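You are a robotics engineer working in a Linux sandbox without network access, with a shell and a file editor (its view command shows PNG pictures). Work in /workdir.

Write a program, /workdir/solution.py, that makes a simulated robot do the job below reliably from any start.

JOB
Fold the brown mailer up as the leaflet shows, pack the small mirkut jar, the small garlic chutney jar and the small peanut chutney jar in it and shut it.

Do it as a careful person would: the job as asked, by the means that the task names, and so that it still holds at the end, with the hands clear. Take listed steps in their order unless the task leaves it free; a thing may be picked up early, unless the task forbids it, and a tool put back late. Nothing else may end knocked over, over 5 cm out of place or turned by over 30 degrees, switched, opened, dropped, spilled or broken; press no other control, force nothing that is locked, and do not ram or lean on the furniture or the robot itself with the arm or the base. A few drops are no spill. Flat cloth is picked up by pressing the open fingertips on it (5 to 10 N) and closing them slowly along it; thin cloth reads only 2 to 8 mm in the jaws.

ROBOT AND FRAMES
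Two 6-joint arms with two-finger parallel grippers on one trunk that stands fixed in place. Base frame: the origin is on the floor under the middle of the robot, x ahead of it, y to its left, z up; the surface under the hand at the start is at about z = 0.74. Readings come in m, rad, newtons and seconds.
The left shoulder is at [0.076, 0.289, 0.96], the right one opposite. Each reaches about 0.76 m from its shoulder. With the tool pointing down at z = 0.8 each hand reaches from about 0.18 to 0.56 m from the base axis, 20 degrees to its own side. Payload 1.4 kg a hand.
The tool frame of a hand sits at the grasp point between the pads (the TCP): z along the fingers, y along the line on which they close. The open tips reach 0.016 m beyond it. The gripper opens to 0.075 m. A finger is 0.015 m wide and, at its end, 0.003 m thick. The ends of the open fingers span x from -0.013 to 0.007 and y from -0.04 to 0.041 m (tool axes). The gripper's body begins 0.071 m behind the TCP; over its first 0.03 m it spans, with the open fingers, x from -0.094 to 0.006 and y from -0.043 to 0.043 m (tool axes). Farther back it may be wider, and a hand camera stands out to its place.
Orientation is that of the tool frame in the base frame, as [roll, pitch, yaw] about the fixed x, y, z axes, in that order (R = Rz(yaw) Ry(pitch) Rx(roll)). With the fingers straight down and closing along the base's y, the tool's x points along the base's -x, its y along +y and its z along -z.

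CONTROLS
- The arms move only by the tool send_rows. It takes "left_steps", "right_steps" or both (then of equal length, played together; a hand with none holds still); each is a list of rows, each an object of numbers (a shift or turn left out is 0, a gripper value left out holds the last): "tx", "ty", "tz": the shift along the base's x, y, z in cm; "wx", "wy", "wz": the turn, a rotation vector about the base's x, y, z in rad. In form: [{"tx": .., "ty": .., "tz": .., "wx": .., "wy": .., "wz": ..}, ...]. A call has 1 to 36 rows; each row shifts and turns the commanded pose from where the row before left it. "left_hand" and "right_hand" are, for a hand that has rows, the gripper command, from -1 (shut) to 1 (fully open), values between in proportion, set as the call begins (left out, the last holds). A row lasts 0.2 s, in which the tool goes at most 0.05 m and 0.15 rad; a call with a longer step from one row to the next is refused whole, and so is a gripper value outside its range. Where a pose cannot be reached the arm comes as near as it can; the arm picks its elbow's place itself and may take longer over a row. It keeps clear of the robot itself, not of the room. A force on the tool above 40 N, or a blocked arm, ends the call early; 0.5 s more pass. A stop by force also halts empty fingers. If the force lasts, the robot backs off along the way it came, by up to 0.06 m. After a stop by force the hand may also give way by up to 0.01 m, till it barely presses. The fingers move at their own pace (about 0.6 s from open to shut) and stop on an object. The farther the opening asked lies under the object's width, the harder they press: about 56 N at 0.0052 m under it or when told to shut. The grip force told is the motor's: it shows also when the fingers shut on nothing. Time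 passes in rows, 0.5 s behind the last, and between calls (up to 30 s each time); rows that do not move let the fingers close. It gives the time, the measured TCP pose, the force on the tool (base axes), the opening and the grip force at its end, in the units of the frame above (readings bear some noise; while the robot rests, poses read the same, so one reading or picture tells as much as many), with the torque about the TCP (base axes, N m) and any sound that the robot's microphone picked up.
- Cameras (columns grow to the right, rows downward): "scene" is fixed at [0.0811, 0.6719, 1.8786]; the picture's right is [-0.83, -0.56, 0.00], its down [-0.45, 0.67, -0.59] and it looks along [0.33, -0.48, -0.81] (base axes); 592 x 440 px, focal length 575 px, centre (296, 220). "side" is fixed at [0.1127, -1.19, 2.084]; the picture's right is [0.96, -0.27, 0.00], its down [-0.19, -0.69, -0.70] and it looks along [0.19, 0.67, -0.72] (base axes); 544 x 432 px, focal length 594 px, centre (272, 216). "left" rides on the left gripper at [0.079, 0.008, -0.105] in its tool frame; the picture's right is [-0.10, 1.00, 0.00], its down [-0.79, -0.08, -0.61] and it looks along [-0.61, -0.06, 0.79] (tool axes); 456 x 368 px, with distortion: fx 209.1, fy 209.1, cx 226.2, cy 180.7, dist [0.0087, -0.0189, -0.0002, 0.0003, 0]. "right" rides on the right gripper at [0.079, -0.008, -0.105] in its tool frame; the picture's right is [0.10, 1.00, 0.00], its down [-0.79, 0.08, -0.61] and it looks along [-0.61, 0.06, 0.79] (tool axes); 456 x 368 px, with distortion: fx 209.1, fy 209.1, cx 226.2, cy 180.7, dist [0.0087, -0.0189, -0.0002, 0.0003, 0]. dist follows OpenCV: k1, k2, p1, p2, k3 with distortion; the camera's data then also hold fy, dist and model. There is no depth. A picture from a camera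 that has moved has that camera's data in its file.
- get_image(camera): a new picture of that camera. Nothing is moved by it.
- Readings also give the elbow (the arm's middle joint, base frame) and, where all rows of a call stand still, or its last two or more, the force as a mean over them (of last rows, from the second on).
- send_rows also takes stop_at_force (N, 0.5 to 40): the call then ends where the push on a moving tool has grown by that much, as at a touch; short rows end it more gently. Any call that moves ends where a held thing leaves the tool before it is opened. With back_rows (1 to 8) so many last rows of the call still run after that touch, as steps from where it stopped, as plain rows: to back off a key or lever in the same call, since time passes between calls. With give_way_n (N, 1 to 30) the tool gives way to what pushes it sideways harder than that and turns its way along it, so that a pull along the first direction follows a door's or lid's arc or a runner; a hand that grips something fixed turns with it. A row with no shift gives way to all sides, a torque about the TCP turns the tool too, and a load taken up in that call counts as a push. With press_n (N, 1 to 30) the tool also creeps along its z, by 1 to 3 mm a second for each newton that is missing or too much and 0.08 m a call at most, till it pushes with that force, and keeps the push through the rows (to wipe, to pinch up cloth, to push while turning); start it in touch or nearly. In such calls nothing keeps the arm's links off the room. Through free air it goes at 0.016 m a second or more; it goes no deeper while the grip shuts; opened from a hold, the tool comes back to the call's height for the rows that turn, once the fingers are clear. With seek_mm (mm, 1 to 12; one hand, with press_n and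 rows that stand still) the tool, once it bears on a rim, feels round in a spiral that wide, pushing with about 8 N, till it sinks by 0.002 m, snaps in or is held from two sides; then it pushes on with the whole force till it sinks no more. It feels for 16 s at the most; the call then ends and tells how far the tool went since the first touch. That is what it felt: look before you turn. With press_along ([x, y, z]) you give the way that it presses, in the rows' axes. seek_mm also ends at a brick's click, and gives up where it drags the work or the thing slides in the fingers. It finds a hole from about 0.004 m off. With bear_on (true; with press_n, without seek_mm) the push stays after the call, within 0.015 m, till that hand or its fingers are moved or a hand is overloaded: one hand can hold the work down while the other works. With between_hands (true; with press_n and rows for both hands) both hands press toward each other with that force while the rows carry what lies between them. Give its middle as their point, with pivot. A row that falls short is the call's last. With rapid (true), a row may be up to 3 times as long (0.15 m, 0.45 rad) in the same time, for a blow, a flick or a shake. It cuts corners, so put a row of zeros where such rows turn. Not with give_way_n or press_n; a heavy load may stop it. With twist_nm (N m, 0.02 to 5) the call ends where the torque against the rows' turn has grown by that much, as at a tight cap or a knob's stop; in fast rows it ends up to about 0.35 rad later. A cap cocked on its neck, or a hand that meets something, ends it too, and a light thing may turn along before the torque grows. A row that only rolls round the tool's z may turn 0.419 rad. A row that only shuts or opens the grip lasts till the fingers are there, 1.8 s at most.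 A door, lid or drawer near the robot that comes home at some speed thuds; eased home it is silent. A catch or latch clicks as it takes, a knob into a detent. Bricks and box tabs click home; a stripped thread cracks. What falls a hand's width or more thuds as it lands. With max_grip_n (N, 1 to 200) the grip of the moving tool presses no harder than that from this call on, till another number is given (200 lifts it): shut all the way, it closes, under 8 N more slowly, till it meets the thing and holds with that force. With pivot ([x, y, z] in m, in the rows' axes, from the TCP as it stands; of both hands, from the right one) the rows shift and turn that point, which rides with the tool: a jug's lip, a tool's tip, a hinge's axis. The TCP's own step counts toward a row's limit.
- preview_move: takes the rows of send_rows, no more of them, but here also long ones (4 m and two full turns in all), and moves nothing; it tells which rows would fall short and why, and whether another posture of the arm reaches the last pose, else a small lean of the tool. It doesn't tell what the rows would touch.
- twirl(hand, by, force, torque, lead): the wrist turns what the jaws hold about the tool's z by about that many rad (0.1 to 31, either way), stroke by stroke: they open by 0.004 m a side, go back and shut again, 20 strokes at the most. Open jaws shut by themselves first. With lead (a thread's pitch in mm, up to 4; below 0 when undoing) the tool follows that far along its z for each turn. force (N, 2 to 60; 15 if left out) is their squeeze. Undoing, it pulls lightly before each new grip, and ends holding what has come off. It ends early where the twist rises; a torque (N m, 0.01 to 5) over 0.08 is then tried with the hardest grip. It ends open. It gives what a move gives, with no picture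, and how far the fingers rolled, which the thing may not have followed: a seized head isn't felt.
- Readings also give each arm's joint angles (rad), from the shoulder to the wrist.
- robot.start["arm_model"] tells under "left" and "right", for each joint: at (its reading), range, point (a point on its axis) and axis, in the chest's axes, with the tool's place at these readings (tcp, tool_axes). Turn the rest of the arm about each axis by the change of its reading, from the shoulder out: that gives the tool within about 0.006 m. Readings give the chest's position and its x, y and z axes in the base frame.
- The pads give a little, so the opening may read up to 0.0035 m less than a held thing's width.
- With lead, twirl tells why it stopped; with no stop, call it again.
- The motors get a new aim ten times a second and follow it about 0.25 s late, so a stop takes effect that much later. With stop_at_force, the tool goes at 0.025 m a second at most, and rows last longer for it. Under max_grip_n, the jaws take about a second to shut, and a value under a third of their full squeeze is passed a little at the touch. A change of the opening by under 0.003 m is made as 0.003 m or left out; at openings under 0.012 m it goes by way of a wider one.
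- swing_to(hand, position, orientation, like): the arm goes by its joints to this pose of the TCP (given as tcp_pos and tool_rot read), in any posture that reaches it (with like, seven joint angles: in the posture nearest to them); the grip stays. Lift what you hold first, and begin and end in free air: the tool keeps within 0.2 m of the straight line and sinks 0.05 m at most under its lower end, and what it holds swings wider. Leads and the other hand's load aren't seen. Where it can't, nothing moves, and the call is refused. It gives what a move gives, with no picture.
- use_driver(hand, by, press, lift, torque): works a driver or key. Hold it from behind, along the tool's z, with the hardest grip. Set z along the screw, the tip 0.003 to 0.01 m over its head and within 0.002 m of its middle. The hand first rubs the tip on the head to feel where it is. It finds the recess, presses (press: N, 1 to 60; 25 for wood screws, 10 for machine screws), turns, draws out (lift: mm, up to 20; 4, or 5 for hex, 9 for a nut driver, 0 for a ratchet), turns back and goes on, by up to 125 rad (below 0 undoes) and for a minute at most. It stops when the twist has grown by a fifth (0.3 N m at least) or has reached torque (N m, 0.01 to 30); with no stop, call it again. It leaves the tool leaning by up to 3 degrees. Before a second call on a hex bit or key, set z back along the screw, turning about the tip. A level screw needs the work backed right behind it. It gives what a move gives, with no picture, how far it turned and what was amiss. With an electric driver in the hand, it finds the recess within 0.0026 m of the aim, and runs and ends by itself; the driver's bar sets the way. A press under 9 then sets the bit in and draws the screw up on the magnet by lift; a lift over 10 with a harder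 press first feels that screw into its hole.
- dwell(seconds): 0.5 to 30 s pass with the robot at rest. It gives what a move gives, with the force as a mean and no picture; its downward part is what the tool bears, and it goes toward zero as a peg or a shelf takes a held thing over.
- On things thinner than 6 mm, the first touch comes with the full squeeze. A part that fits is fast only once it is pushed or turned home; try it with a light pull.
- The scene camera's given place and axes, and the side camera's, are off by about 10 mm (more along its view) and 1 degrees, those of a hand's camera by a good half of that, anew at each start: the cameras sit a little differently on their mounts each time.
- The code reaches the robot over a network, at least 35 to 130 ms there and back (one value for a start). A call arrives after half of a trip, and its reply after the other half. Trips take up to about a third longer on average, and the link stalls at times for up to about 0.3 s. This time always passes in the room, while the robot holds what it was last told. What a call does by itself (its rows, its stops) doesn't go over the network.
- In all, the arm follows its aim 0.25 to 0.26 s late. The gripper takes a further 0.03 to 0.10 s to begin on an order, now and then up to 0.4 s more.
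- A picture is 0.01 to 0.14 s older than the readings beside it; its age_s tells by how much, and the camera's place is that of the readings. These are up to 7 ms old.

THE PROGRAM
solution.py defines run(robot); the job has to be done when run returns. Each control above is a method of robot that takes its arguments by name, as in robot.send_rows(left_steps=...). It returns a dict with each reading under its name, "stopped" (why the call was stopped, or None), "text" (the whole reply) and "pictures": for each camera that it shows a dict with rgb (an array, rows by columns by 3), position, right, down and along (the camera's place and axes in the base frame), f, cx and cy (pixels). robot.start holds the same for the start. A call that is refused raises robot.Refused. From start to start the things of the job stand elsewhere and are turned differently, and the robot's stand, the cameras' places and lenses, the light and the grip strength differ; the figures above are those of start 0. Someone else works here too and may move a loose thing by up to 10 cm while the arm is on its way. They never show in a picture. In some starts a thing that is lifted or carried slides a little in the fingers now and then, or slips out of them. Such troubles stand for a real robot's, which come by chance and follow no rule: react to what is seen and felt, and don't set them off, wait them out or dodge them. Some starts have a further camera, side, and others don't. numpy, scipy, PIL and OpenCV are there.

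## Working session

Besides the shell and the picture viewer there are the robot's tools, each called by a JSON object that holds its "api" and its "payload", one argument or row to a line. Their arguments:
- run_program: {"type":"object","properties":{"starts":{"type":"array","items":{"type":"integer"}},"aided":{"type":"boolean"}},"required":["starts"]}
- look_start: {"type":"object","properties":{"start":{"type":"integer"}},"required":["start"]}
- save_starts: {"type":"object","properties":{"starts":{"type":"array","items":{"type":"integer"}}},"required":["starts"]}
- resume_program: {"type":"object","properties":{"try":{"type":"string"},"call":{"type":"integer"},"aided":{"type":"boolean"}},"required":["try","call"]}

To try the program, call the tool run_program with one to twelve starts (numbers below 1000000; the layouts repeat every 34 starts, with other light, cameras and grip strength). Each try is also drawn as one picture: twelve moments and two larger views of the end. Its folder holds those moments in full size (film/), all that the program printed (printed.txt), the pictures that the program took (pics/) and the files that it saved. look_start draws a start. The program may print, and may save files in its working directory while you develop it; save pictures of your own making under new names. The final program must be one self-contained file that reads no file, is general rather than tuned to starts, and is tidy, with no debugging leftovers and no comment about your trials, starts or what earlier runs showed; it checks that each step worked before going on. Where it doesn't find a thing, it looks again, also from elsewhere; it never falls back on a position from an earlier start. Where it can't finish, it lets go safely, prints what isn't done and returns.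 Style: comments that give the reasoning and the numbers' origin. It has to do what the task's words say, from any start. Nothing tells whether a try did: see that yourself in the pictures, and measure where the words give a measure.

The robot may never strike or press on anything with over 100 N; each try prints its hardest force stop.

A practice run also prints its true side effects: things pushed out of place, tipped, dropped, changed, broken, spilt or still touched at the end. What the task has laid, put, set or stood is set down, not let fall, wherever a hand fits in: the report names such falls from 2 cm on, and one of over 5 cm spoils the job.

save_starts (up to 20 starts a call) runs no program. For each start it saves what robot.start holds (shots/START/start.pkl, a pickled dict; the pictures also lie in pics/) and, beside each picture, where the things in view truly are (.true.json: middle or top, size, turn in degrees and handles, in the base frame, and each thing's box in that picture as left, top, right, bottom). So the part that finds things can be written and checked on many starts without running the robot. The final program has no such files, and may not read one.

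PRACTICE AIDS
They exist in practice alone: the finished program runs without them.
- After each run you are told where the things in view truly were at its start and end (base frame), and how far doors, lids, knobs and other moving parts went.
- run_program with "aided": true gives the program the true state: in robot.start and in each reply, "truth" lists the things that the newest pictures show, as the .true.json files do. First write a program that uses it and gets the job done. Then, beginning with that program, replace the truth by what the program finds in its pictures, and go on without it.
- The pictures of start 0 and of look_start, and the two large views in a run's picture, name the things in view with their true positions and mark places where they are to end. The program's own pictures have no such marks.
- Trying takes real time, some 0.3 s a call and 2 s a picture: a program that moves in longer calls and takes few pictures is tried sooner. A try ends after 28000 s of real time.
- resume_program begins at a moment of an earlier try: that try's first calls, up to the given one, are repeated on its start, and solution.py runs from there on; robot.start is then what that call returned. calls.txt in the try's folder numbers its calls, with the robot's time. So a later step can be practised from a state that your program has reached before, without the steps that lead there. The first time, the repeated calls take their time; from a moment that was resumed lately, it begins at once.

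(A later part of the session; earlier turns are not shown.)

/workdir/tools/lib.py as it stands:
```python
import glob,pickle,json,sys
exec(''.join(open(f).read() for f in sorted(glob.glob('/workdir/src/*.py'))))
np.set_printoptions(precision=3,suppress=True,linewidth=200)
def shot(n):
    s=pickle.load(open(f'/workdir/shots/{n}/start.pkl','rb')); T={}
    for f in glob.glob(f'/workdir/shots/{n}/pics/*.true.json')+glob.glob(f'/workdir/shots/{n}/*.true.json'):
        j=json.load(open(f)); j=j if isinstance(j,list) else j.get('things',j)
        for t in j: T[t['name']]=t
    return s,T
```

```bash
cd /workdir; cat src/f_fold.py
```

```text
# ---------------------------------------------------------------- folding

class Steps:
    """The steps of the job. Places are given in mm in the mailer's frame."""

    def __init__(self, rig):
        self.rig, self.box = rig, None
        self.angles = dict.fromkeys(PANELS, 0)  # as last seen
        self.expected = {}  # the angles that the steps since then should have changed

    def at(self, point, heading=0, lean=0, spin=0, side=0, at=(0, 0, 16)):
        return self.box @ hand(mm(*point), heading, lean, spin, mm(*at), side)

    def push(self, arm, T, force, at=(0, 0, 16)):
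        return arm.pushing(T, self.box[:3, :3] @ np.array(force, float), mm(*at))

    def home(self, arm):
        """High over the box's front corner, from where the hand's camera sees all of it."""
        s = sign(arm)
        near = np.clip([*self.box[:2, 3], yaw_of(self.box)], (0.36, 0.02, -10), (0.47, 0.2, 20))
        return on_table(*near) @ hand(mm(-80, s * 125, 200), -s * 52, 25)

    def go_home(self):
        self.rig.swing({arm: self.home(arm) for arm in self.rig.arms.values()}, gaps=dict.fromkeys(self.rig.arms.values(), MAX_GAP))

    def shifted(self, T, x, y, z):
        return pose(p=self.box[:3, :3] @ mm(x, y, z)) @ T

    def hold_down(self, arm, hold, force):
        """Press the shut fingers of an arm that hovers over `hold` on the card there."""
        self.rig.move({arm: [raised(hold, 75), raised(hold, 14)]})
        self.rig.settle(arm, within=0.002)
        self.rig.move({arm: [hold, self.push(arm, hold, force)]}, speed=0.04)

    def hover(self, hold):
        """Above the walls and clear of the upright lid."""
        return self.shifted(hold, -40, 0, 120)

    def let_go(self, arm, hold):
        self.rig.move({arm: [hold, raised(hold, 75), self.hover(hold)]})

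    def hold_inside(self, arm, y=58):
        s = sign(arm)
        return self.at((10, s * y, 3), 0, 13, -s * 90, -s * 15)

    def hold_bottom(self, arm):
        s = sign(arm)
        return self.at((6, s * 47, 3), 0, 13, -s * 90, -s * 24)

    def hold_flap(self, arm):
        s = sign(arm)
        return self.at((-5, s * 160, 3), 0, 6, side=-s * 28)

    def raise_front(self):
        rig, left, right = self.rig, self.rig.left, self.rig.right
        self.expected = {'bottom': 15, 'back': 20, 'front': 47}
        pad = (0, 27, 16)
        hold = self.at((105, 5, 3), 0, 10, 0, -30)

        def edge(x, z, lean=5):
            return self.at((x, -45, z), 0, lean, 90, 22, pad)

        def arc(angle, along, across, lean=5, radius=180):
            c, s = cs(angle)
            return self.push(right, edge(56.5 - radius * c, radius * s + 2, lean),
                             (along * c + across * s, 1, across * c - along * s), pad)

        def gripped(bottom, front, at=(0, 0, 16)):
            point = (56.5 - 113 * cs(bottom)[0] - 32 * cs(front)[0], -45, 113 * cs(bottom)[1] + 32 * cs(front)[1])
            return self.at(point, 0, 90 - front, 90, 22, at)

        rig.swing({left: raised(hold, 50), right: edge(-135, 50)}, gaps={left: 0, right: 0.054})
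        rig.move({left: raised(hold, 8), right: edge(-133, 10)}, speed=0.1)
        rig.move({left: hold, right: edge(-133, 2)}, speed=0.03)
        rig.move({left: self.push(left, hold, (-7, -5, -28)), right: arc(0, 0, -5)}, speed=0.06, hold=1)
        rig.move({right: [arc(*a) for a in ((0, 14, -6), (0, 14, -1), (5, 14, 1), (14, 14, 2.5), (25, 14, 3))]},
                 speed=0.06, hold=10)
        rig.move({right: [edge(-135, 80), edge(-138, 12, 18)]}, speed=0.12)
        rig.move({right: [edge(-138, 2, 18), arc(0, 0, -4, 18), arc(0, 8, -4, 18), arc(0, 8, -1, 18)]}, speed=0.05)
        rig.move({right: [arc(*a) for a in ((10, 8, 2, 20), (20, 7, 3, 25, 178), (30, 5, 3, 30, 175),
                                            (40, 2, 2, 35, 165), (50, 0, 1, 35, 150), (55, 0, 1, 35, 145))]}, speed=0.08)
        self.note('lifted')
        rig.move({right: gripped(55, 55, (0, 12, 16))}, gaps={right: 0.024}, speed=0.05)
        rig.move({right: gripped(55, 55)}, gaps={right: 0}, max_grip_n=25, speed=0.02, hold=4)
        rig.move({right: [gripped(45, 75), gripped(35, 90), gripped(30, 100)]}, speed=0.08)
        self.note('front gripped', right)
        rig.move({left: [hold, raised(hold, 70)]})
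        rig.move({right: [gripped(15, 100), gripped(0, 100)], left: self.at((60, 70, 150), 0, 10, 0, -30)}, speed=0.1, hold=5)
        rig.move({right: gripped(0, 90)}, gaps={right: 0.03}, speed=0.1)
        rig.move({right: [raised(gripped(0, 90), 60), self.at((-80, -70, 150), 0, 10, 70, 22)]})

    def set_front(self, seconds=20):
        rig, left, right = self.rig, self.rig.left, self.rig.right
        self.expected = {'bottom': 15, 'back': 20, 'front': 86, 'left front ear': -11, 'right front ear': -11}
        pad, begin = (0, 15, 16), min(self.angles['front'], 90)
        inside = self.at((25, 15, 3), 0, 5, 0, -25)

        def outside(angle, force=0, lean=0, radius=55, clear=1.5):
            c, s = cs(angle)
            T = self.at((-56.5 - radius * c - clear * s, -50, 1.5 + radius * s - clear * c), 0, lean, 90, 28, pad)
            return self.push(right, T, (0.8 * force * s, 0, force * c), pad)
        c, s = cs(begin)
        behind = self.at((-68 - 67 * c, -50, 67 * s - 14), 0, 0, 90, 28, pad)
        rig.swing({left: raised(inside, 110), right: raised(behind, 50)}, gaps={left: 0, right: 0.03})
        rig.move({left: raised(inside, 10), right: behind}, speed=0.1)
        rig.move({left: [inside, self.push(left, inside, (-2, -4, -18))]}, speed=0.04, hold=1)
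        rig.move({right: [outside(90, 1, 0, 48), outside(105, 2), outside(125, 4, 5), outside(150, 13, 10)]}, speed=0.1)
        rig.dwell(seconds)
        self.note('front held', right)
        rig.move({right: [outside(125, 0, 5), outside(100), outside(80, 0, 0, 52, 5), outside(80, 0, 0, 110, 5)]}, speed=0.12)
        rig.move({left: [inside, raised(inside, 110)]}, speed=0.12)

    def hook(self, angle, heading, lean, y=83):
        c, s = cs(angle)
        return self.at((56.5 + 214 * c + 7 * s, y, 214 * s - 7 * c), heading, lean, 90, at=(0, 0, -14))

    def raise_back(self, seconds=20):
        rig, left, right, hook = self.rig, self.rig.left, self.rig.right, self.hook
        self.expected = {'bottom': 0, 'back': 87, 'left back ear': -11, 'right back ear': -11}

        def roof(angle, radius, lean, spin, force=0):
            c, s = cs(angle)
            T = self.at((56.5 + radius * c + 1.5 * s, 52, 1.5 + radius * s - 1.5 * c), -85, lean, spin, at=(6, 0, 16))
            return self.push(left, T, (-0.8 * force * s, 0, force * c))
        hold, begin = self.hold_flap(right), min(self.angles['back'] - 8, 60)
        heading, lean = np.interp(begin, (13, 60), (-55, -72)), np.interp(begin, (13, 45), (68, 80))
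        rig.swing({right: self.hover(hold), left: self.at((40, 200, 190), -50, 50, 50)}, gaps={right: 0, left: 0})
        self.hold_down(right, hold, (0, 4, -18))
        rig.move({left: raised(hook(begin, heading, lean, 160), 60)})
        rig.move({left: [hook(begin, heading, lean, 160), hook(begin, heading, lean)]}, speed=0.1)
        rig.move({left: [hook(*a) for a in ((25, -60, 75), (45, -68, 80), (60, -72, 80), (75, -75, 80), (90, -78, 80),
                                            (105, -80, 80), (118, -85, 72)) if a[0] > begin + 5]})
        self.note('hooked', left)
        down = [roof(126, 195, 50, 70), roof(130, 150, 38, 50, 2), roof(134, 110, 30, 45, 3), roof(138, 85, 25, 45, 4)]
        rig.move({left: down}, speed=0.12)
        self.note('slid', left)
        rig.move({left: roof(148, 84, 25, 45, 11)}, speed=0.08)
        rig.dwell(seconds)
        self.note('back held', left)
        rig.move({left: down[::-1] + [hook(118, -85, 72), hook(100, -80, 80), hook(80, -75, 80), hook(80, -75, 80, 170)]})
        rig.move({left: self.at((-10, 190, 200), -50, 50, 50)})
        self.let_go(right, hold)
        self.note('back')

    def fold_back_ear(self, worker, holder):
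        rig, s = self.rig, sign(worker)
        name = worker.side + ' back ear'
        self.expected = {name: 82, 'back': 78}

        def ear(angle, heading, lean, spin, clear, force=0, out=38, up=20):
            panel = self.box @ fold({'back': 84, name: angle})[name]
            T = hand(apply(panel, mm(56.5 + up, s * (95 + out), -clear)), yaw_of(self.box) - s * heading, lean, -s * spin)
            return worker.pushing(T, force * panel[:3, 2])
        hold = self.hold_inside(holder)
        begin = min(0, self.angles.get(name, 0))
        beside = ear(begin, 80, 48, -88, 18, out=68, up=35)
        rig.swing({holder: self.hover(hold), worker: self.shifted(beside, -45, s * 40, 80)}, gaps={holder: 0, worker: 0})
        self.hold_down(holder, hold, (0, s * 2, -20))
        rig.move({worker: [self.shifted(beside, -10, s * 20, 35), beside]}, speed=0.12)
        rig.settle(worker)
        rig.move({worker: ear(begin, 80, 47, -82, 22, out=33, up=24)}, speed=0.05)
        self.note('ready')
        rig.move({worker: [ear(*a, up=24) for a in ((20, 80, 47, -82, 8, 2, 34), (45, 76, 49, -84, 7, 2, 37),
                                                    (65, 60, 50, -85, 6, 2, 37))]}, speed=0.1, hold=3)
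        self.note('hooked')
        rig.move({worker: [ear(45, 70, 49, -84, 10, out=42), self.at((15, s * 175, 30), -s * 70, 48, s * 84),
                           self.at((5, s * 175, 30), -s * 72, 44, -s * 10), ear(30, 75, 44, 12, 20, out=44)]})
        self.note('again')
        rig.move({worker: [ear(*a) for a in ((45, 68, 44, 18, 5, 2), (85, 58, 44, 28, 4, 2), (115, 59, 44, 26, 4, 2),
                                             (142, 60, 44, 25, 3, 2))]}, speed=0.1, hold=25)
        self.note('ear held')
        rig.move({worker: [ear(100, 58, 44, 28, 10), ear(70, 58, 44, 28, 25), self.at((10, s * 170, 110), -s * 58, 35, -s * 20)]})
        self.let_go(holder, hold)

    def fold_front_ear(self, worker, holder):
        rig, s = self.rig, sign(worker)
        name = worker.side + ' front ear'
        self.expected = {name: 82}

        def ear(angle, twist=0, front=self.angles['front']):
            grasp = pose(np.column_stack([-s * Y, np.cross(X, -s * Y), X]) @ turn(Z, s * twist), mm(-106.5, s * 126, 1.5))
            return self.box @ fold({'front': front, name: angle})[name] @ grasp
        hold, begin = self.hold_flap(holder), self.angles.get(name, 0)
        first = ear(begin + 5, 25 - begin)
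        rig.swing({holder: self.hover(hold), worker: raised(first, 70)}, gaps={holder: 0, worker: 0.045})
        self.hold_down(holder, hold, (0, s * 4, -16))
        rig.move({worker: [raised(first, 40), first]}, speed=0.07)
        rig.move({worker: ear(30)}, gaps={worker: 0}, max_grip_n=15, speed=0.03, hold=3)
        rig.move({worker: [ear(a) for a in range(40, 146, 15)]}, speed=0.1, hold=25)
        rig.move({worker: [ear(a) for a in (130, 115, 100)] + [ear(84, 0, 95), ear(82, 0, 88)]}, speed=0.1)
        rig.grip({worker: 0.025})
        rig.move({worker: raised(ear(82, 0, 88), 60)}, speed=0.12)
        self.note('front ear')
        self.let_go(holder, hold)

    def square_up(self):
        rig, left, right, hook = self.rig, self.rig.left, self.rig.right, self.hook
        self.expected = {'back': 87}
        aside, hold = self.at((-10, 190, 200), -50, 50, 50), self.at((-56.5, -35, 44), 0, 0, 90, 18)
        rig.swing({right: raised(hold, 75), left: aside}, gaps={right: 0.04, left: 0})
        rig.settle(right)
        rig.move({right: hold, left: hook(60, -72, 80, 170)}, speed=0.1)
        rig.grip({right: 0}, max_grip_n=35, hold=4)
        rig.move({right: self.push(right, hold, (0, 0, -6))}, speed=0.08)
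        rig.move({left: [hook(60, -72, 80), hook(85, -76, 80), hook(102, -80, 80)]}, hold=3)
        self.note('nudged', left, right)
        rig.move({left: [hook(80, -75, 80), hook(80, -75, 80, 170), aside]})
        rig.move({right: right.tool}, speed=0.08)
        rig.grip({right: 0.03})
        rig.move({right: raised(hold, 75)})

    def lift_side(self, worker, holder):
        rig, s, hold = self.rig, sign(worker), self.hold_bottom(holder)
        self.expected = {worker.side + ' outer': 48, worker.side + ' rim': 8, worker.side + ' inner': 10}
        pad = (0, s * 26, 16)

        def outer(y, z, side, lean):
            return self.at((0, s * y, z), 0, lean, 0, -s * side, pad)

        def arc(angle, along, across, side=10, lean=3, radius=139):
            c, sine = cs(angle)
            return self.push(worker, outer(98.2 + radius * c, radius * sine + 2, side, lean),
                             (0, -s * (along * c + across * sine), across * c - along * sine), pad)
        rig.swing({holder: self.hover(hold), worker: outer(247, 85, 10, 3)}, gaps={holder: 0, worker: 0.052})
        self.hold_down(holder, hold, (0, s * 5, -23))
        rig.move({worker: outer(247, 14, 10, 3)}, speed=0.12)
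        rig.move({worker: [outer(246, 2, 10, 3), arc(0, 0, -4)]}, speed=0.04)
        rig.move({worker: [arc(0, 10, -5), arc(0, 10, -1), arc(5, 10, 1), arc(14, 10, 1.5, 14)]}, speed=0.06)
        self.note('a14', worker)
        rig.move({worker: [arc(*a) for a in ((25, 8, 1.5, 20, 6), (37, 5, 1.5, 25, 10, 136), (50, 2, 1.5, 30, 15, 128),
                                             (70, 0, 1.5, 28, 22, 122), (90, 0, 2, 25, 24, 120))] + [outer(76, 114, 28, 24)]},
                 speed=0.1, hold=3)
        self.note('swept', worker)
        rig.move({worker: [outer(110, 125, 25, 24), outer(150, 160, 15, 24)]})
        self.let_go(holder, hold)

    def fold_side(self, worker, holder):
        rig, s, hold = self.rig, sign(worker), self.hold_bottom(holder)
        self.expected = {f'{worker.side} {part}': 50 for part in ('outer', 'rim', 'inner')}  # if it springs back
        rig.swing({holder: self.hover(hold), worker: self.at((0, s * 225, 160), 0, 25, 0, -s * 10)}, gaps={holder: 0, worker: 0.062})
        self.hold_down(holder, hold, (0, s * 3, -21))
        self.roll_side(worker)
        if worker.lag[2] > -0.03 and self.lock_side(worker, holder, hold):
            self.expected = dict.fromkeys(self.expected, 90)
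        rig.grip({worker: 0.03}, hold=1)
        rig.move({worker: [self.at((5, s * 95, 75), 0, 40), self.at((-50, s * 125, 130), 0, 25)]})
        self.let_go(holder, hold)

    def roll_side(self, worker):
        rig, s, name = self.rig, sign(worker), worker.side + ' '
        begin, curl = self.angles[name + 'outer'], self.angles[name + 'rim'] + self.angles[name + 'inner']

        def inner(y, z, inward=0, down=0, side=0, lean=42, x=30, gap=62):
            pad = (0, -s * gap / 2, 16)
            return self.push(worker, self.at((x, s * y, z), 0, lean, 0, -s * side, pad), (0, -s * inward, -down), pad)

        def outer(angle, inward, side, clear=1.5):
            pad, (c, sine) = (0, s * 31, 16), cs(angle)
            T = self.at((20, s * (98.2 + 54 * c + clear * sine), 1.5 + 54 * sine - clear * c), 0, 36, 0, -s * side, pad)
            return self.push(worker, T, (0, -s * inward, 0), pad)
        if curl < 35:
            path = [inner(*step) for step in ((225, 150, 0, 0, 5, 24, 0), (225, 92, 0, 0, 5, 24, 0), (190, 92, 0, 0, 0, 30, 5),
                                              (120, 108, 1, 0, 8, 36, 20), (75, 108, 3, 1, 8), (54, 90, 3, 3, 5), (52, 72, 2, 4))]
        elif curl < 88:  # it has sprung back half rolled: push on the inner wall wherever that is
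            spots = [apply(fold(self.angles | {name + 'outer': angle})[name + 'inner'], mm(0, s * 212, -clear))
                     for angle, clear in ((begin, 25), (begin, 0), ((begin + 90) / 2, 0), (90, 0))]
            path = [inner(1000 * s * y, 1000 * z, force, force, 8, 36, 20) for (_, y, z), force in zip(spots, (0, 1, 2, 3))]
            path.append(inner(52, 70, 2, 4))
        else:  # the inner wall would curl up outside the ears: the outer finger raises the wall first
            path = [raised(outer(begin, 0, 42, 22), 40), outer(begin, 0, 42, 22), outer(begin + 15, 2, 42), outer(90, 4, 40), outer(90, 4, 15)]
        rig.move({worker: path + [inner(50, 58, 2, 3)]}, speed=0.1)
        self.note('astride', worker)
        rig.move({worker: [inner(53, 50, 1, 3, gap=50), inner(55, 38, 1, 2, gap=50)]}, speed=0.05, gaps={worker: 0.05}, max_grip_n=50, hold=1)
        self.note('down', worker)
        rig.move({worker: [inner(67, 34, 1, 1, gap=34), inner(71, 26, 0, 1, gap=34)]}, speed=0.05, gaps={worker: 0.034})
        self.note('34', worker)

    def lock_side(self, worker, holder, hold):
        rig, s, clicks = self.rig, sign(worker), self.rig.clicks

        def astride(z, up=0, y=95):
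            return self.push(worker, self.at((32, s * y, z), 0, 44), (0, 0, up))

        def palm(force):
            return self.push(worker, self.at((32, s * 95, 19), 0, 44), (0, 0, -force), (0, 0, -64))
        for force in (20, 22, 24, 24):
            if rig.clicks >= clicks + 2:
                break
            try:
                if not worker.gap < 0.0145:
                    rig.move({worker: astride(22, y=89)}, speed=0.06, gaps={worker: 0.024})
                    rig.settle(worker, most=4, within=0.003)
                    self.note('low', worker)
                    worker.load = np.zeros(3)
                    rig.move({worker: [astride(24, 1, 93), astride(32, 5)]}, speed=0.03, gaps={worker: 0}, max_grip_n=10, hold=2)
                    self.note('drawn', worker)
                rig.grip({worker: 0}, max_grip_n=55, hold=5)
                self.note('squeezed', worker)
                if worker.gap < 0.0065:  # three layers of card read 8 to 9 mm
                    break
                if worker.gap > 0.011:
                    rig.grip({worker: 0.024})
                    continue
                rig.grip({worker: 0}, max_grip_n=16, hold=3)
                rig.move({worker: [palm(8), palm(force)]}, speed=0.07, hold=1)
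                self.note(f'press {force}', worker)
                if rig.clicks < clicks + 2:
                    rig.grip({worker: 0}, max_grip_n=45, hold=4)
                    self.note('squeezed', worker)
                rig.grip({worker: 0.014}, hold=4)
                self.note('loose', worker)
            except Blocked:  # a stop on force has taken the push off both hands
                rig.move({holder: self.push(holder, hold, (0, s * 3, -17))}, speed=0.08)
            rig.move({worker: palm(0)}, speed=0.1)
        return rig.clicks > clicks

    def pack_jar(self, name, y):
        rig, arm, lean = self.rig, self.rig.right, 27 if y > 0 else 22
        top = self.find_jar(name)
        for _ in range(4):  # look again from close by until the jar has stayed where it was
            grasp = hand(top - mm(0, 0, 26), arm.bearing(top), lean)
            rig.swing({arm: raised(grasp, 110)}, gaps={arm: 0.07})
            rig.move({arm: raised(grasp, 48)}, speed=0.1)
            rig.settle(arm)
            seen = fit_jar([rig.look(arm.side)], name, top)
            if seen is not None and np.linalg.norm(seen - top) < 0.02:
                break
            rig.move({arm: raised(grasp, 110)})
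            top = self.find_jar(name)
        else:
            return
        self.note_jar(name, seen)
        grasp = pose(p=seen - top) @ grasp

        def slot(y, z, tilt=6):
            foot = mm(2, y, 3 + z)
            return self.box @ about(foot, turn(Y, -tilt)) @ hand(foot + mm(0, 0, 18), 90, lean)
        rig.move({arm: [raised(grasp, 40), grasp]}, speed=0.08, hold=1)
        self.note('at jar', arm)
        rig.grip({arm: 0}, max_grip_n=35, hold=6)
        outside = self.shifted(slot(-50, 95), -15, -110, 0)
        rig.carrying = True
        try:
            rig.follow({arm: [raised(grasp, 12), raised(grasp, 85)]}, 4)
            self.note('lifted', arm)
            if arm.gap < 0.035:
                raise Blocked('the jar has slipped')
            # Tilted to the front, the wrist passes the edge of the tuck flap.
            rig.move({arm: [outside, slot(y - 6, 95, 13)]})
            rig.move({arm: slot(y - 6, 75, 13)}, speed=0.06, hold=1)
            rig.settle(arm)
            rig.move({arm: [slot(y - 6, 25, 13), slot(y - 6, 6), slot(y, 5), slot(y, -1)]}, speed=0.06, hold=2)
            self.note('down', arm)
        finally:
            rig.carrying, arm.load = False, np.zeros(3)
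        rig.grip({arm: 0.056}, hold=3)
        rig.move({arm: [slot(y, 35), slot(y - 10, 90), outside]}, speed=0.1)

    def note_jar(self, name, seen):
        pass

    def hold_side(self, arm):
        return self.at((-22, sign(arm) * 95, 52), 0, 50)

    def grip_side(self, arm):
        rig, hold = self.rig, self.hold_side(arm)
        rig.move({arm: raised(hold, 35)}, gaps={arm: 0.03}, speed=0.08)
        rig.settle(arm)
        rig.move({arm: hold}, speed=0.08)
        rig.grip({arm: 0}, max_grip_n=35, hold=4)
        rig.move({arm: self.push(arm, hold, (0, 0, -14))}, speed=0.08)

    def leave_side(self, arm):
        rig, hold = self.rig, self.hold_side(arm)
        rig.move({arm: arm.tool}, speed=0.08)
        rig.grip({arm: 0.03})
        rig.move({arm: [raised(hold, 30), self.at((-50, sign(arm) * 105, 110), 0, 42), self.at((-50, sign(arm) * 190, 140), 0, 42)]})

    def fold_wing(self, worker, holder):
        rig, s, gap = self.rig, sign(worker), 70
        self.expected = {worker.side + ' wing': 96}

        def wing(angle, heading, clear, out=40):
            c, sine = cs(angle)
            return self.at((57.7 - out * sine + clear * c, s * (87.7 + out * c + clear * sine), 122), -s * heading, 66,
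                           at=(0, -s * gap / 2, 16))
        rig.swing({holder: raised(self.hold_side(holder), 50), worker: wing(0, 55, 0, 105)}, gaps={worker: gap / 1000})
        self.grip_side(holder)
        self.note('held', holder)
        rig.move({worker: wing(0, 55, 30, 85)}, speed=0.1)
        rig.settle(worker)
        rig.move({worker: wing(0, 55, 30, 35)}, speed=0.1)
        for step in ((20, 55, 8), (45, 55, 3), (70, 62, 1), (95, 68, 0), (120, 75, 0), (145, 78, 0)):
            rig.follow({worker: wing(*step)}, 7, speed=0.08)
        rig.settle(worker, most=7, within=0.004)
        self.note('pushed', worker)
        worker.load = np.zeros(3)
        rig.move({worker: self.at((53, s * 55, 122), -s * 78, 66)}, gaps={worker: 0}, max_grip_n=12, speed=0.04)
        for _ in range(3):
            if worker.gap > 0.014:
                rig.grip({worker: 0}, hold=1)
        rig.dwell(1.5)
        self.note('squeezed', worker)
        rig.move({worker: [wing(130, 78, 0), wing(100, 70, 6)]}, gaps={worker: gap / 1000}, speed=0.06)
        rig.move({worker: [wing(70, 60, 10), wing(30, 55, 0, 100), self.at((-20, s * 200, 150), -s * 30, 50)]})
        self.leave_side(holder)

    def on_tuck(self, lid, tuck, gap, y, side, clear=0, out=34):
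        """The left hand astride the lid's ridge, its near fingertip on the tuck."""
        panel = self.box @ fold({'back': 90, 'lid': lid, 'tuck': tuck})['tuck']
        return hand(apply(panel, mm(234 + out, y, -clear)), yaw_of(self.box), max(0, lid - 40), -90, mm(0, -gap / 2, 16), side)

    def fold_tuck(self):
        rig, left, right = self.rig, self.rig.left, self.rig.right
        self.expected = {'tuck': 75, 'lid': 2}

        def gripped(angle, lid=6, back=0):
            R = turn(Z, 35) @ np.column_stack([-X, Z, Y])
            panel = self.box @ fold({'back': 90, 'lid': lid, 'tuck': angle})['tuck']
            return panel @ pose(R, mm(265, -50, 1.5) - R @ mm(0, 0, 16 + back))

        def peg(angle, lid=3, clear=0):
            return self.on_tuck(lid, angle, 62, 42, -32, clear, 38)
        aside = self.at((20, 130, 215), 0, 8, -90, -40)
        begin = np.clip(self.angles['tuck'], 0, 60), self.angles['lid']
        rig.swing({right: gripped(*begin, 60), left: aside}, gaps={right: 0.045, left: 0.062})
        rig.settle(right, left)
        rig.move({right: gripped(*begin)}, speed=0.08)
        rig.grip({right: 0}, max_grip_n=45, hold=5)
        self.note('tuck gripped', right)
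        rig.move({right: [self.push(right, gripped(a, lid), (0, 0, -3))
                          for a, lid in ((5, 3), (30, 6), (55, 6), (80, 6)) if a > begin[0]]}, speed=0.08)
        self.note('twisted', right)
        rig.move({left: peg(80, 6, 25)}, speed=0.12)
        rig.move({left: self.push(left, peg(80, 6), (0, 0, -4))}, speed=0.05)
        self.note('taken', left, right)
        rig.grip({right: 0.025}, hold=1)
        rig.move({right: [self.shifted(gripped(73), 0, -45, 0), self.shifted(gripped(62), 0, -80, 10)]}, speed=0.1)
        self.note('handed over', left)
        left.load = -5 * Z
        for angle in (90, 105, 120, 133):
            rig.follow({left: peg(angle)}, 10, speed=0.08)
            self.note(f'peg {angle}', left)
        rig.settle(left, most=10, within=0.003)
        rig.dwell(3)
        self.note('pushed', left)
        left.load = np.zeros(3)
        rig.move({left: [peg(110), peg(85, 0), peg(70, 0, 15), aside]}, speed=0.08)
        rig.move({right: self.at((-40, -170, 200), 50, 40), left: self.shifted(aside, -60, 30, 10)})
        self.note('tuck')

    def shut(self):
        rig, left, right = self.rig, self.rig.left, self.rig.right
        begin, bent = self.angles['back'] + self.angles['lid'] - 90, self.angles['tuck']
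        self.expected = {'lid': 90, 'tuck': 88}

        def front(x, z=30, y=0):
            return self.at((x, y, z), 65, 62, 82, at=(6, 0, 16))

        def vee(lid, gap, tuck=113, clear=0, out=40):
            return self.on_tuck(lid, tuck, gap, 12, -42, clear, out)

        def top(angle, lean, force=0, clear=0, side=-42):
            panel, pad = self.box @ fold({'back': 90, 'lid': angle})['lid'], mm(0, 29, 16)
            T = hand(apply(panel, mm(205, 12, -clear)), yaw_of(self.box), lean, -90, pad, side)
            return left.pushing(T, -force * Z, pad)
        away = self.at((-105, -140, 130), 60, 45, 50)
        rig.swing({right: away, left: self.at((-20, 200, 170), -30, 50)}, gaps={right: 0, left: 0.058})
        rig.move({right: front(-80, 70, -100)})
        rig.move({right: [front(-75, 40, -40), front(-70)], left: [self.at((20, 170, 215), -10, 15, -70, -35), vee(begin, 58, bent, 25)]})
        rig.settle(right, left)
        rig.move({right: front(-59), left: vee(begin, 58, bent)}, speed=0.06)
        self.note('ready', left, right)
        for tuck in (100, 113):
            rig.follow({left: vee(begin + 3, 58, tuck)}, 7, speed=0.06)
            self.note(f'tuck {tuck}', left)
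        rig.move({left: vee(begin + 5, 41)}, gaps={left: 0.02}, max_grip_n=6, speed=0.025, hold=3)
        self.note('pinched', left)
        for lid in (14, 21, 28, 37, 46, 55, 64):
            if lid > begin + 5:
                gap = 1000 * left.gap
                rig.follow({left: vee(lid, gap, out=np.clip((gap - 3) / 1.02, 15, 42)), right: front(-59)}, 9, speed=0.06)
                self.note(f'lid {lid}', left, right)
        left.load, right.load = np.zeros(3), np.zeros(3)
        rig.move({left: top(72, 20, 3), right: front(-75, 40, -100)}, gaps={left: 0.058}, speed=0.08)
        self.note('in', left)
        rig.move({left: [top(82, 10, 5, side=-30), top(90, 5, 9, side=-25)]}, speed=0.06, hold=10)
        self.note('pressed', left)
        rig.move({left: [top(90, 5, side=-25), top(90, 5, 0, 80, -25)]}, speed=0.08, hold=5)
        rig.move({right: [front(-85, 70, -110), away]})
        self.note('released')

    def note(self, tag, *arms):
        pass
```

```bash
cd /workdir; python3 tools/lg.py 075
```

```text
##### 075_start35
cal [(6, 2.1), (6, 2.4)] t t[6. 1.1 -0.1] t m m cal [(6, 2.0), (6, 4.3)] 
180  (396,119,4) 
223 raise_front (423,115,3) ERR[3.1 -0.5 0. ] F47>53 B19 t19 
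263 set_front (422,115,3) F88 B19 rfe-16 lfe-16 t20 LOW body 12 
320 raise_back (407,117,6) F81 B88 rbe-13 lbe-13 t0 
363 back_ear (407,115,6) B74 rbe83 
399 front_ear (406,114,6) F88 rfe81 
439 back_ear (406,114,6) B74 lbe85 
474 front_ear (406,115,6) lfe83 
501 lift_side (406,115,6) B68 rO34>40 rT6 rI18>8 
527 square_up (401,120,6) F89 B88 rO32>40 rI18>8 m m[-0.7 5.7 0.4] 
556 recentre (420,117,3) rO32>40 rI18>8 <'click, click'> <row 1 (right hand): the force on the tool passed its limit at 46 N (th> 
603 side (422,116,3) rfe90 rbe90 rO90 rT93 rI86 
632 lift_side (422,116,3) lO43 lT5 lI9 <'click, click'> <row 1 (left hand): the force on the tool passed its limit at 57 N (the> 
680 side (424,118,3) lfe90>85 lbe90 lO90 lT93>111 lI86>73 j[-9. -1.6 0. ] 
715 pack_jar (424,118,3) j[-7.6 -0.1 0. ] 
747 pack_jar (424,118,3) j[-11. 2.4 0. ] 
779 pack_jar (425,118,3) jars [(([1.8, 54. , 25. ]), 0), (([2.2, 2.9, 25. ]), 0), (([0.9, -44.2, 25. ]), 0)] 
814 tuck (438,116,0) L3 T71 m m 
841 recentre (429,120,3) ERR[3.3 -0.6 0.4] 
885 wing (429,120,3) rW97>108 T67>61 
927 wing (429,120,3) rW97>108 lW96 T62 
968 shut (428,122,4) ERR[3.3 -0.7 -0.6] L91 rW97>108 T88>110 jars [(([1.7, 54.1, 25. ]), 0), (([0.2, 2. , 25. ]), 0), (([-1.9, -45. , 25. ]), 0)] t? t? DONE
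##### 075_start44
cal [(6, 2.7), (6, 2.8)] t t t m m m m cal [(6, 2.5), (6, 4.4)] 
205  (407,121,2) 
248 raise_front (432,118,1) ERR[6.5 -0.6 0. ] F47>54 B20 t20 m m 
276 recentre (399,113,3) ERR[3.2 -1.2 0.6] 
314 set_front (399,113,4) F88>94 B20 rfe-16 lfe-16 t20 LOW body 11 
370 raise_back (387,116,6) F78 B88 rbe-13 lbe-13 t0 
406 back_ear (388,116,7) B73 rbe82 
442 front_ear (386,114,7) F88 rfe83 
480 back_ear (387,114,6) B74 lbe83 
514 front_ear (385,115,7) lfe82 m m 
540 recentre (421,118,3) B69 
568 lift_side (421,118,3) rO39 rT9 rI11 
595 square_up (416,121,4) B88 <'click, click'> 
641 side (416,121,4) rfe90 rbe90 rO90 rT93>70 rI86>112 
672 lift_side (417,121,4) lO41 lT8 lI7 <'click, click'> <row 1 (left hand): the force on the tool passed its limit at 40 N (the> 
720 side (418,123,4) lfe90 lbe90 lO90 lT93 lI86 j[-10.7 0.3 0. ] CLOSE hands 5 
757 pack_jar (418,124,4) j[-9.5 -2.3 0. ] 
788 pack_jar (418,124,4) j[-6.6 -0.5 0. ] 
820 pack_jar (419,124,4) jars [(([0.5, 51.2, 25. ]), 0), (([-0.6, 4.1, 25. ]), 0), (([0.2, -43.2, 25. ]), 0)] 
854 tuck (420,123,4) L1 T77 SHORTlb 
897 wing (424,123,3) rW97 T73 
941 wing (423,124,3) lW98 T66>72 
984 shut (423,126,3) B90>74 L91>-10 rW97>90 T88>12 BLOCKED a place is out of reach 
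1002 shut (423,126,3) L91 rW97>91 T88>112 jars [(([-0.4, 51.2, 25. ]), 0), (([-0.7, 4.1, 25. ]), 0), (([-0.1, -44.1, 25. ]), 0)] t? t? t? t? t? t? t? t? DONE
##### 075_start47
cal [(6, 1.6), (6, 2.3)] t t t[26. -3.3 1.2] t[22. -3.3 1.2] t[28.3 -3.9 0.7] m <row 2 (left hand): the force on the tool passed its limit at 40 N (the> FAILED Blocked('a hand was stopped: stopped in row 2 (left hand): the force on the tool passed its limit at 40 N (the readings are from after the stop
##### 075_start51
cal [(6, 2.5), (6, 2.3)] t t[7.7 -5.1 -0.7] t m m[-2.7 5. -1.1] m m[-5.2 6. -1.9] m[-5.2 6.5 -1.8] m[-7.7 6.1 -2.8] cal [(6, 3.1), (6, 3.3)] 
218  (427,118,7) <row 14 (left hand): the arm was blocked (hand on something outside)> BLOCKED a hand was stopped: stopped in row 14 
246 raise_front (431,120,8) F-0 B-0 t0 <row 16 (left hand): the arm was blocked (hand on something outside)> BLOCKED a hand was stopped: stopped in row 16 
272 raise_front (431,120,8) F-0 B-0 t0 <row 16 (left hand): the arm was blocked (hand on something outside)> BLOCKED a hand was stopped: stopped in row 16 
298 raise_front (430,120,8) F0 B-0 t0 <row 16 (left hand): the arm was blocked (hand on something outside)> BLOCKED a hand was stopped: stopped in row 16 
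324 raise_front (430,120,8) F-0 B-0 t0 FAILED Unfinished('the front does not stay folded') (1868, 'bend')
```

```bash
cd /workdir; python3 tools/lg.py 075_start51 'gauge' 'raise_front2' | cut -c1-200 | tail -70; ls runs/075_start51 | head -20; cat tools/ds.py
```

```text
##### 075_start51

gauge [9.5 -0.4 0. 0. 0. 0.6]
 left 6 [-0.4 0.4 0.8 -2.9 -0.5 2.6] [-0. -2.9 0.4] [0.3 -1.1 0.3]
 right 6 [-0.1 1. 0.7 -3.1 0.6 -0.8] [0. 3. 3.5] [-0.1 -1.4 -0. ]
 tray [671. -255.] -1 err [-2.3 -2.1 -0.7]
 tray [681. -258.] -1 err [7.7 -5.1 -0.7]
[81] down: (473,137,0) y1 r tip[195 -343 11] lag[0 1 -2] E[0 -0 -2] g26.2
[84] held: (473,137,0) y1 r tip[196 -343 11] lag[-0 1 -2] E[0 -0 -1] g2.3
[85] drag: (473,137,0) y1 r tip[174 -344 12] lag[-8 1 -2] E[-4 -0 0] g2.3
[86] drag: (473,137,0) y1 r tip[144 -346 12] lag[-7 2 -2] E[-5 0 0] g2.3
[88] drag: (473,137,0) y1 r tip[111 -346 11] lag[-4 0 -1 ] E[-5 -0 -0] g2.3
[89] drag: (473,137,0) y1 r tip[82 -346 10] lag[-3 -1 -1] E[-6 -0 -0] g2.3
[91] drag: (473,137,0) y1 r tip[50 -348 10] lag[-1 0 0] E[-6 -0 -1] g2.3
[92] drag: (473,137,0) y1 r tip[20 -349 10] lag[-0 -0 0] E[-6 -0 -1] g2.3
 tray [506. -270.] 1 err [1.9 -0.8 -0.3]
[98] slid: (473,137,0) y1 r tip[19 -351 144] lag[0 2 4] E[-1 0 1] g26.2
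 mailer [482.5 135.6] 2 err [0. -1. -0.1]
[112] down: (473,137,0) y1 l tip[-1 86 4] lag[2 -0 -0] E[0 -0 -6] g57.8
[114] held: (473,137,0) y1 l tip[-2 86 4] lag[2 -1 -0] E[0 -1 -6] g74.9
[116] drag: (469,136,1) y2 l tip[-3 85 6] lag[-15 -3 -2] E[-3 -1 -6] g74.9
[117] drag: (444,131,0) y6 l tip[-4 84 5] lag[-8 -1 -1] E[-3 -1 -6] g74.5
[118] drag: (420,124,1) y7 l tip[-4 84 5] lag[-5 1 -1] E[-4 -0 -6] g74.9
 mailer [425. 128.] 6 err [-2.7 5. -1.1]
[124] slid: (418,124,0) y7 l tip[-6 86 142] lag[1 -2 3] E[-0 -0 1 ] g57.8
 mailer [425.5 124. ] 6 err [-2.2 1. -1.1]
[132] down: (418,124,0) y7 l tip[-1 88 6] lag[0 -0 -2] E[0 -1 -7] g57.8
[134] held: (420,124,1) y6 l tip[-8 88 6] lag[4 -1 -2] E[1 -1 -7] g74.9
[135] drag: (420,124,1) y6 l tip[-9 88 6] lag[-2 -3 -1] E[-0 -2 -7] g74.9
 mailer [423.5 128. ] 5 err [-5.2 6. -1.9]
[142] slid: (419,123,1) y6 l tip[-9 90 142] lag[1 -1 4] E[-0 0 1] g57.8
 mailer [423.5 128.5] 5 err [-5.2 6.5 -1.8]
[150] down: (419,123,1) y6 l tip[-2 94 6] lag[0 -1 -1] E[0 -1 -7] g57.8
[152] held: (418,123,0) y6 l tip[3 94 6 ] lag[-4 -1 -2] E[-0 -1 -7] g74.9
[153] drag: (418,123,0) y6 l tip[2 92 6] lag[-11 -6 -2] E[-2 -3 -7] g74.9
 mailer [419. 124.] 5 err [-7.7 6.1 -2.8]
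[160] slid: (417,119,1) y7 l tip[-1 93 144] lag[1 -2 2] E[-0 -0 1] g57.8
cal [(6, 3.1), (6, 3.3)]
gauge [9.7 -1.1 0. 0. 0. 0.4]
 left 6 [-0.4 0.7 0.9 -3.4 -0.5 2.7] [-0.1 -3. 2.9] [0.5 -1.2 0.3]
 right 6 [-0.1 1.1 0.5 -2.9 0.6 -0.9] [-0. 3.5 1.3] [0. -1.5 -0.1]
LOC [218] : (427,118,7)
== raise_front call 232
 STOP stopped in row 14 (left hand): the arm was blocked (hand on something outside)
BLOCKED a hand was stopped: stopped in row 14 (left hand): the arm was blocked (hand on something outside)
LOC [246] raise_front: (431,120,8) F-0 B-0
== raise_front2 call 260
calls.txt
film
film.png
free.png
look_001_scene.pkl
look_002_side.pkl
look_003_left.pkl
look_004_left.pkl
look_005_left.pkl
look_006_left.pkl
look_007_left.pkl
look_008_left.pkl
look_009_left.pkl
look_010_right.pkl
look_011_right.pkl
look_012_right.pkl
look_013_right.pkl
look_014_right.pkl
look_015_right.pkl
look_016_right.pkl
"dataset of home views: load(pattern) -> list of dicts with views, box, ang"
exec(open('/workdir/tools/lib.py').read())
def load(*pats):
    out=[]
    for pat in pats:
        for f in sorted(glob.glob(f'/workdir/runs/{pat}')):
            d=pickle.load(open(f,'rb'))
            if 'left' not in d['pics'] or 'ang' not in d: continue
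            m=[t for t in d['last'].get('truth',[]) if t['name']=='brown mailer']
            tilt=d.get('tilt',m[0]['tilt'] if m else 0)
            if tilt<2: tilt=0
            A=dict.fromkeys(PANELS,0)|d['ang']; A['bottom']=tilt
            box=d['box']@pose(p=mm(-56.5*(1-cs(tilt)[0]),0,0))
            out.append(dict(name=f.split('/')[-2].replace('_start','/')+' '+f.split('snap_')[1][:-4],pics=d['pics'],Ts=d['Ts'],box=box,ang=A,expected=d.get('expected')))
    return out
def views(d): return [View(d['pics'][c],d['Ts'][c]) for c in('left','right')]
def overlay(v,box,A,im=None,col=(0,255,255),k=1):
    if im is None: im=np.ascontiguousarray(cv2.resize(np.clip(v.rgb*1.3,0,255).astype('u1')[:,:,::-1],None,fx=k,fy=k,interpolation=cv2.INTER_CUBIC))
    for P in faces(box,A): cv2.polylines(im,[((v.project(P)+.5)*k*16-8).astype('i')],True,col,1,cv2.LINE_AA,4)
    return im
def tile(ims,cols,f='/workdir/v/s.png'):
    while len(ims)%cols: ims.append(np.zeros_like(ims[0]))
    cv2.imwrite(f,np.vstack([np.hstack(ims[i:i+cols]) for i in range(0,len(ims),cols)]))
```

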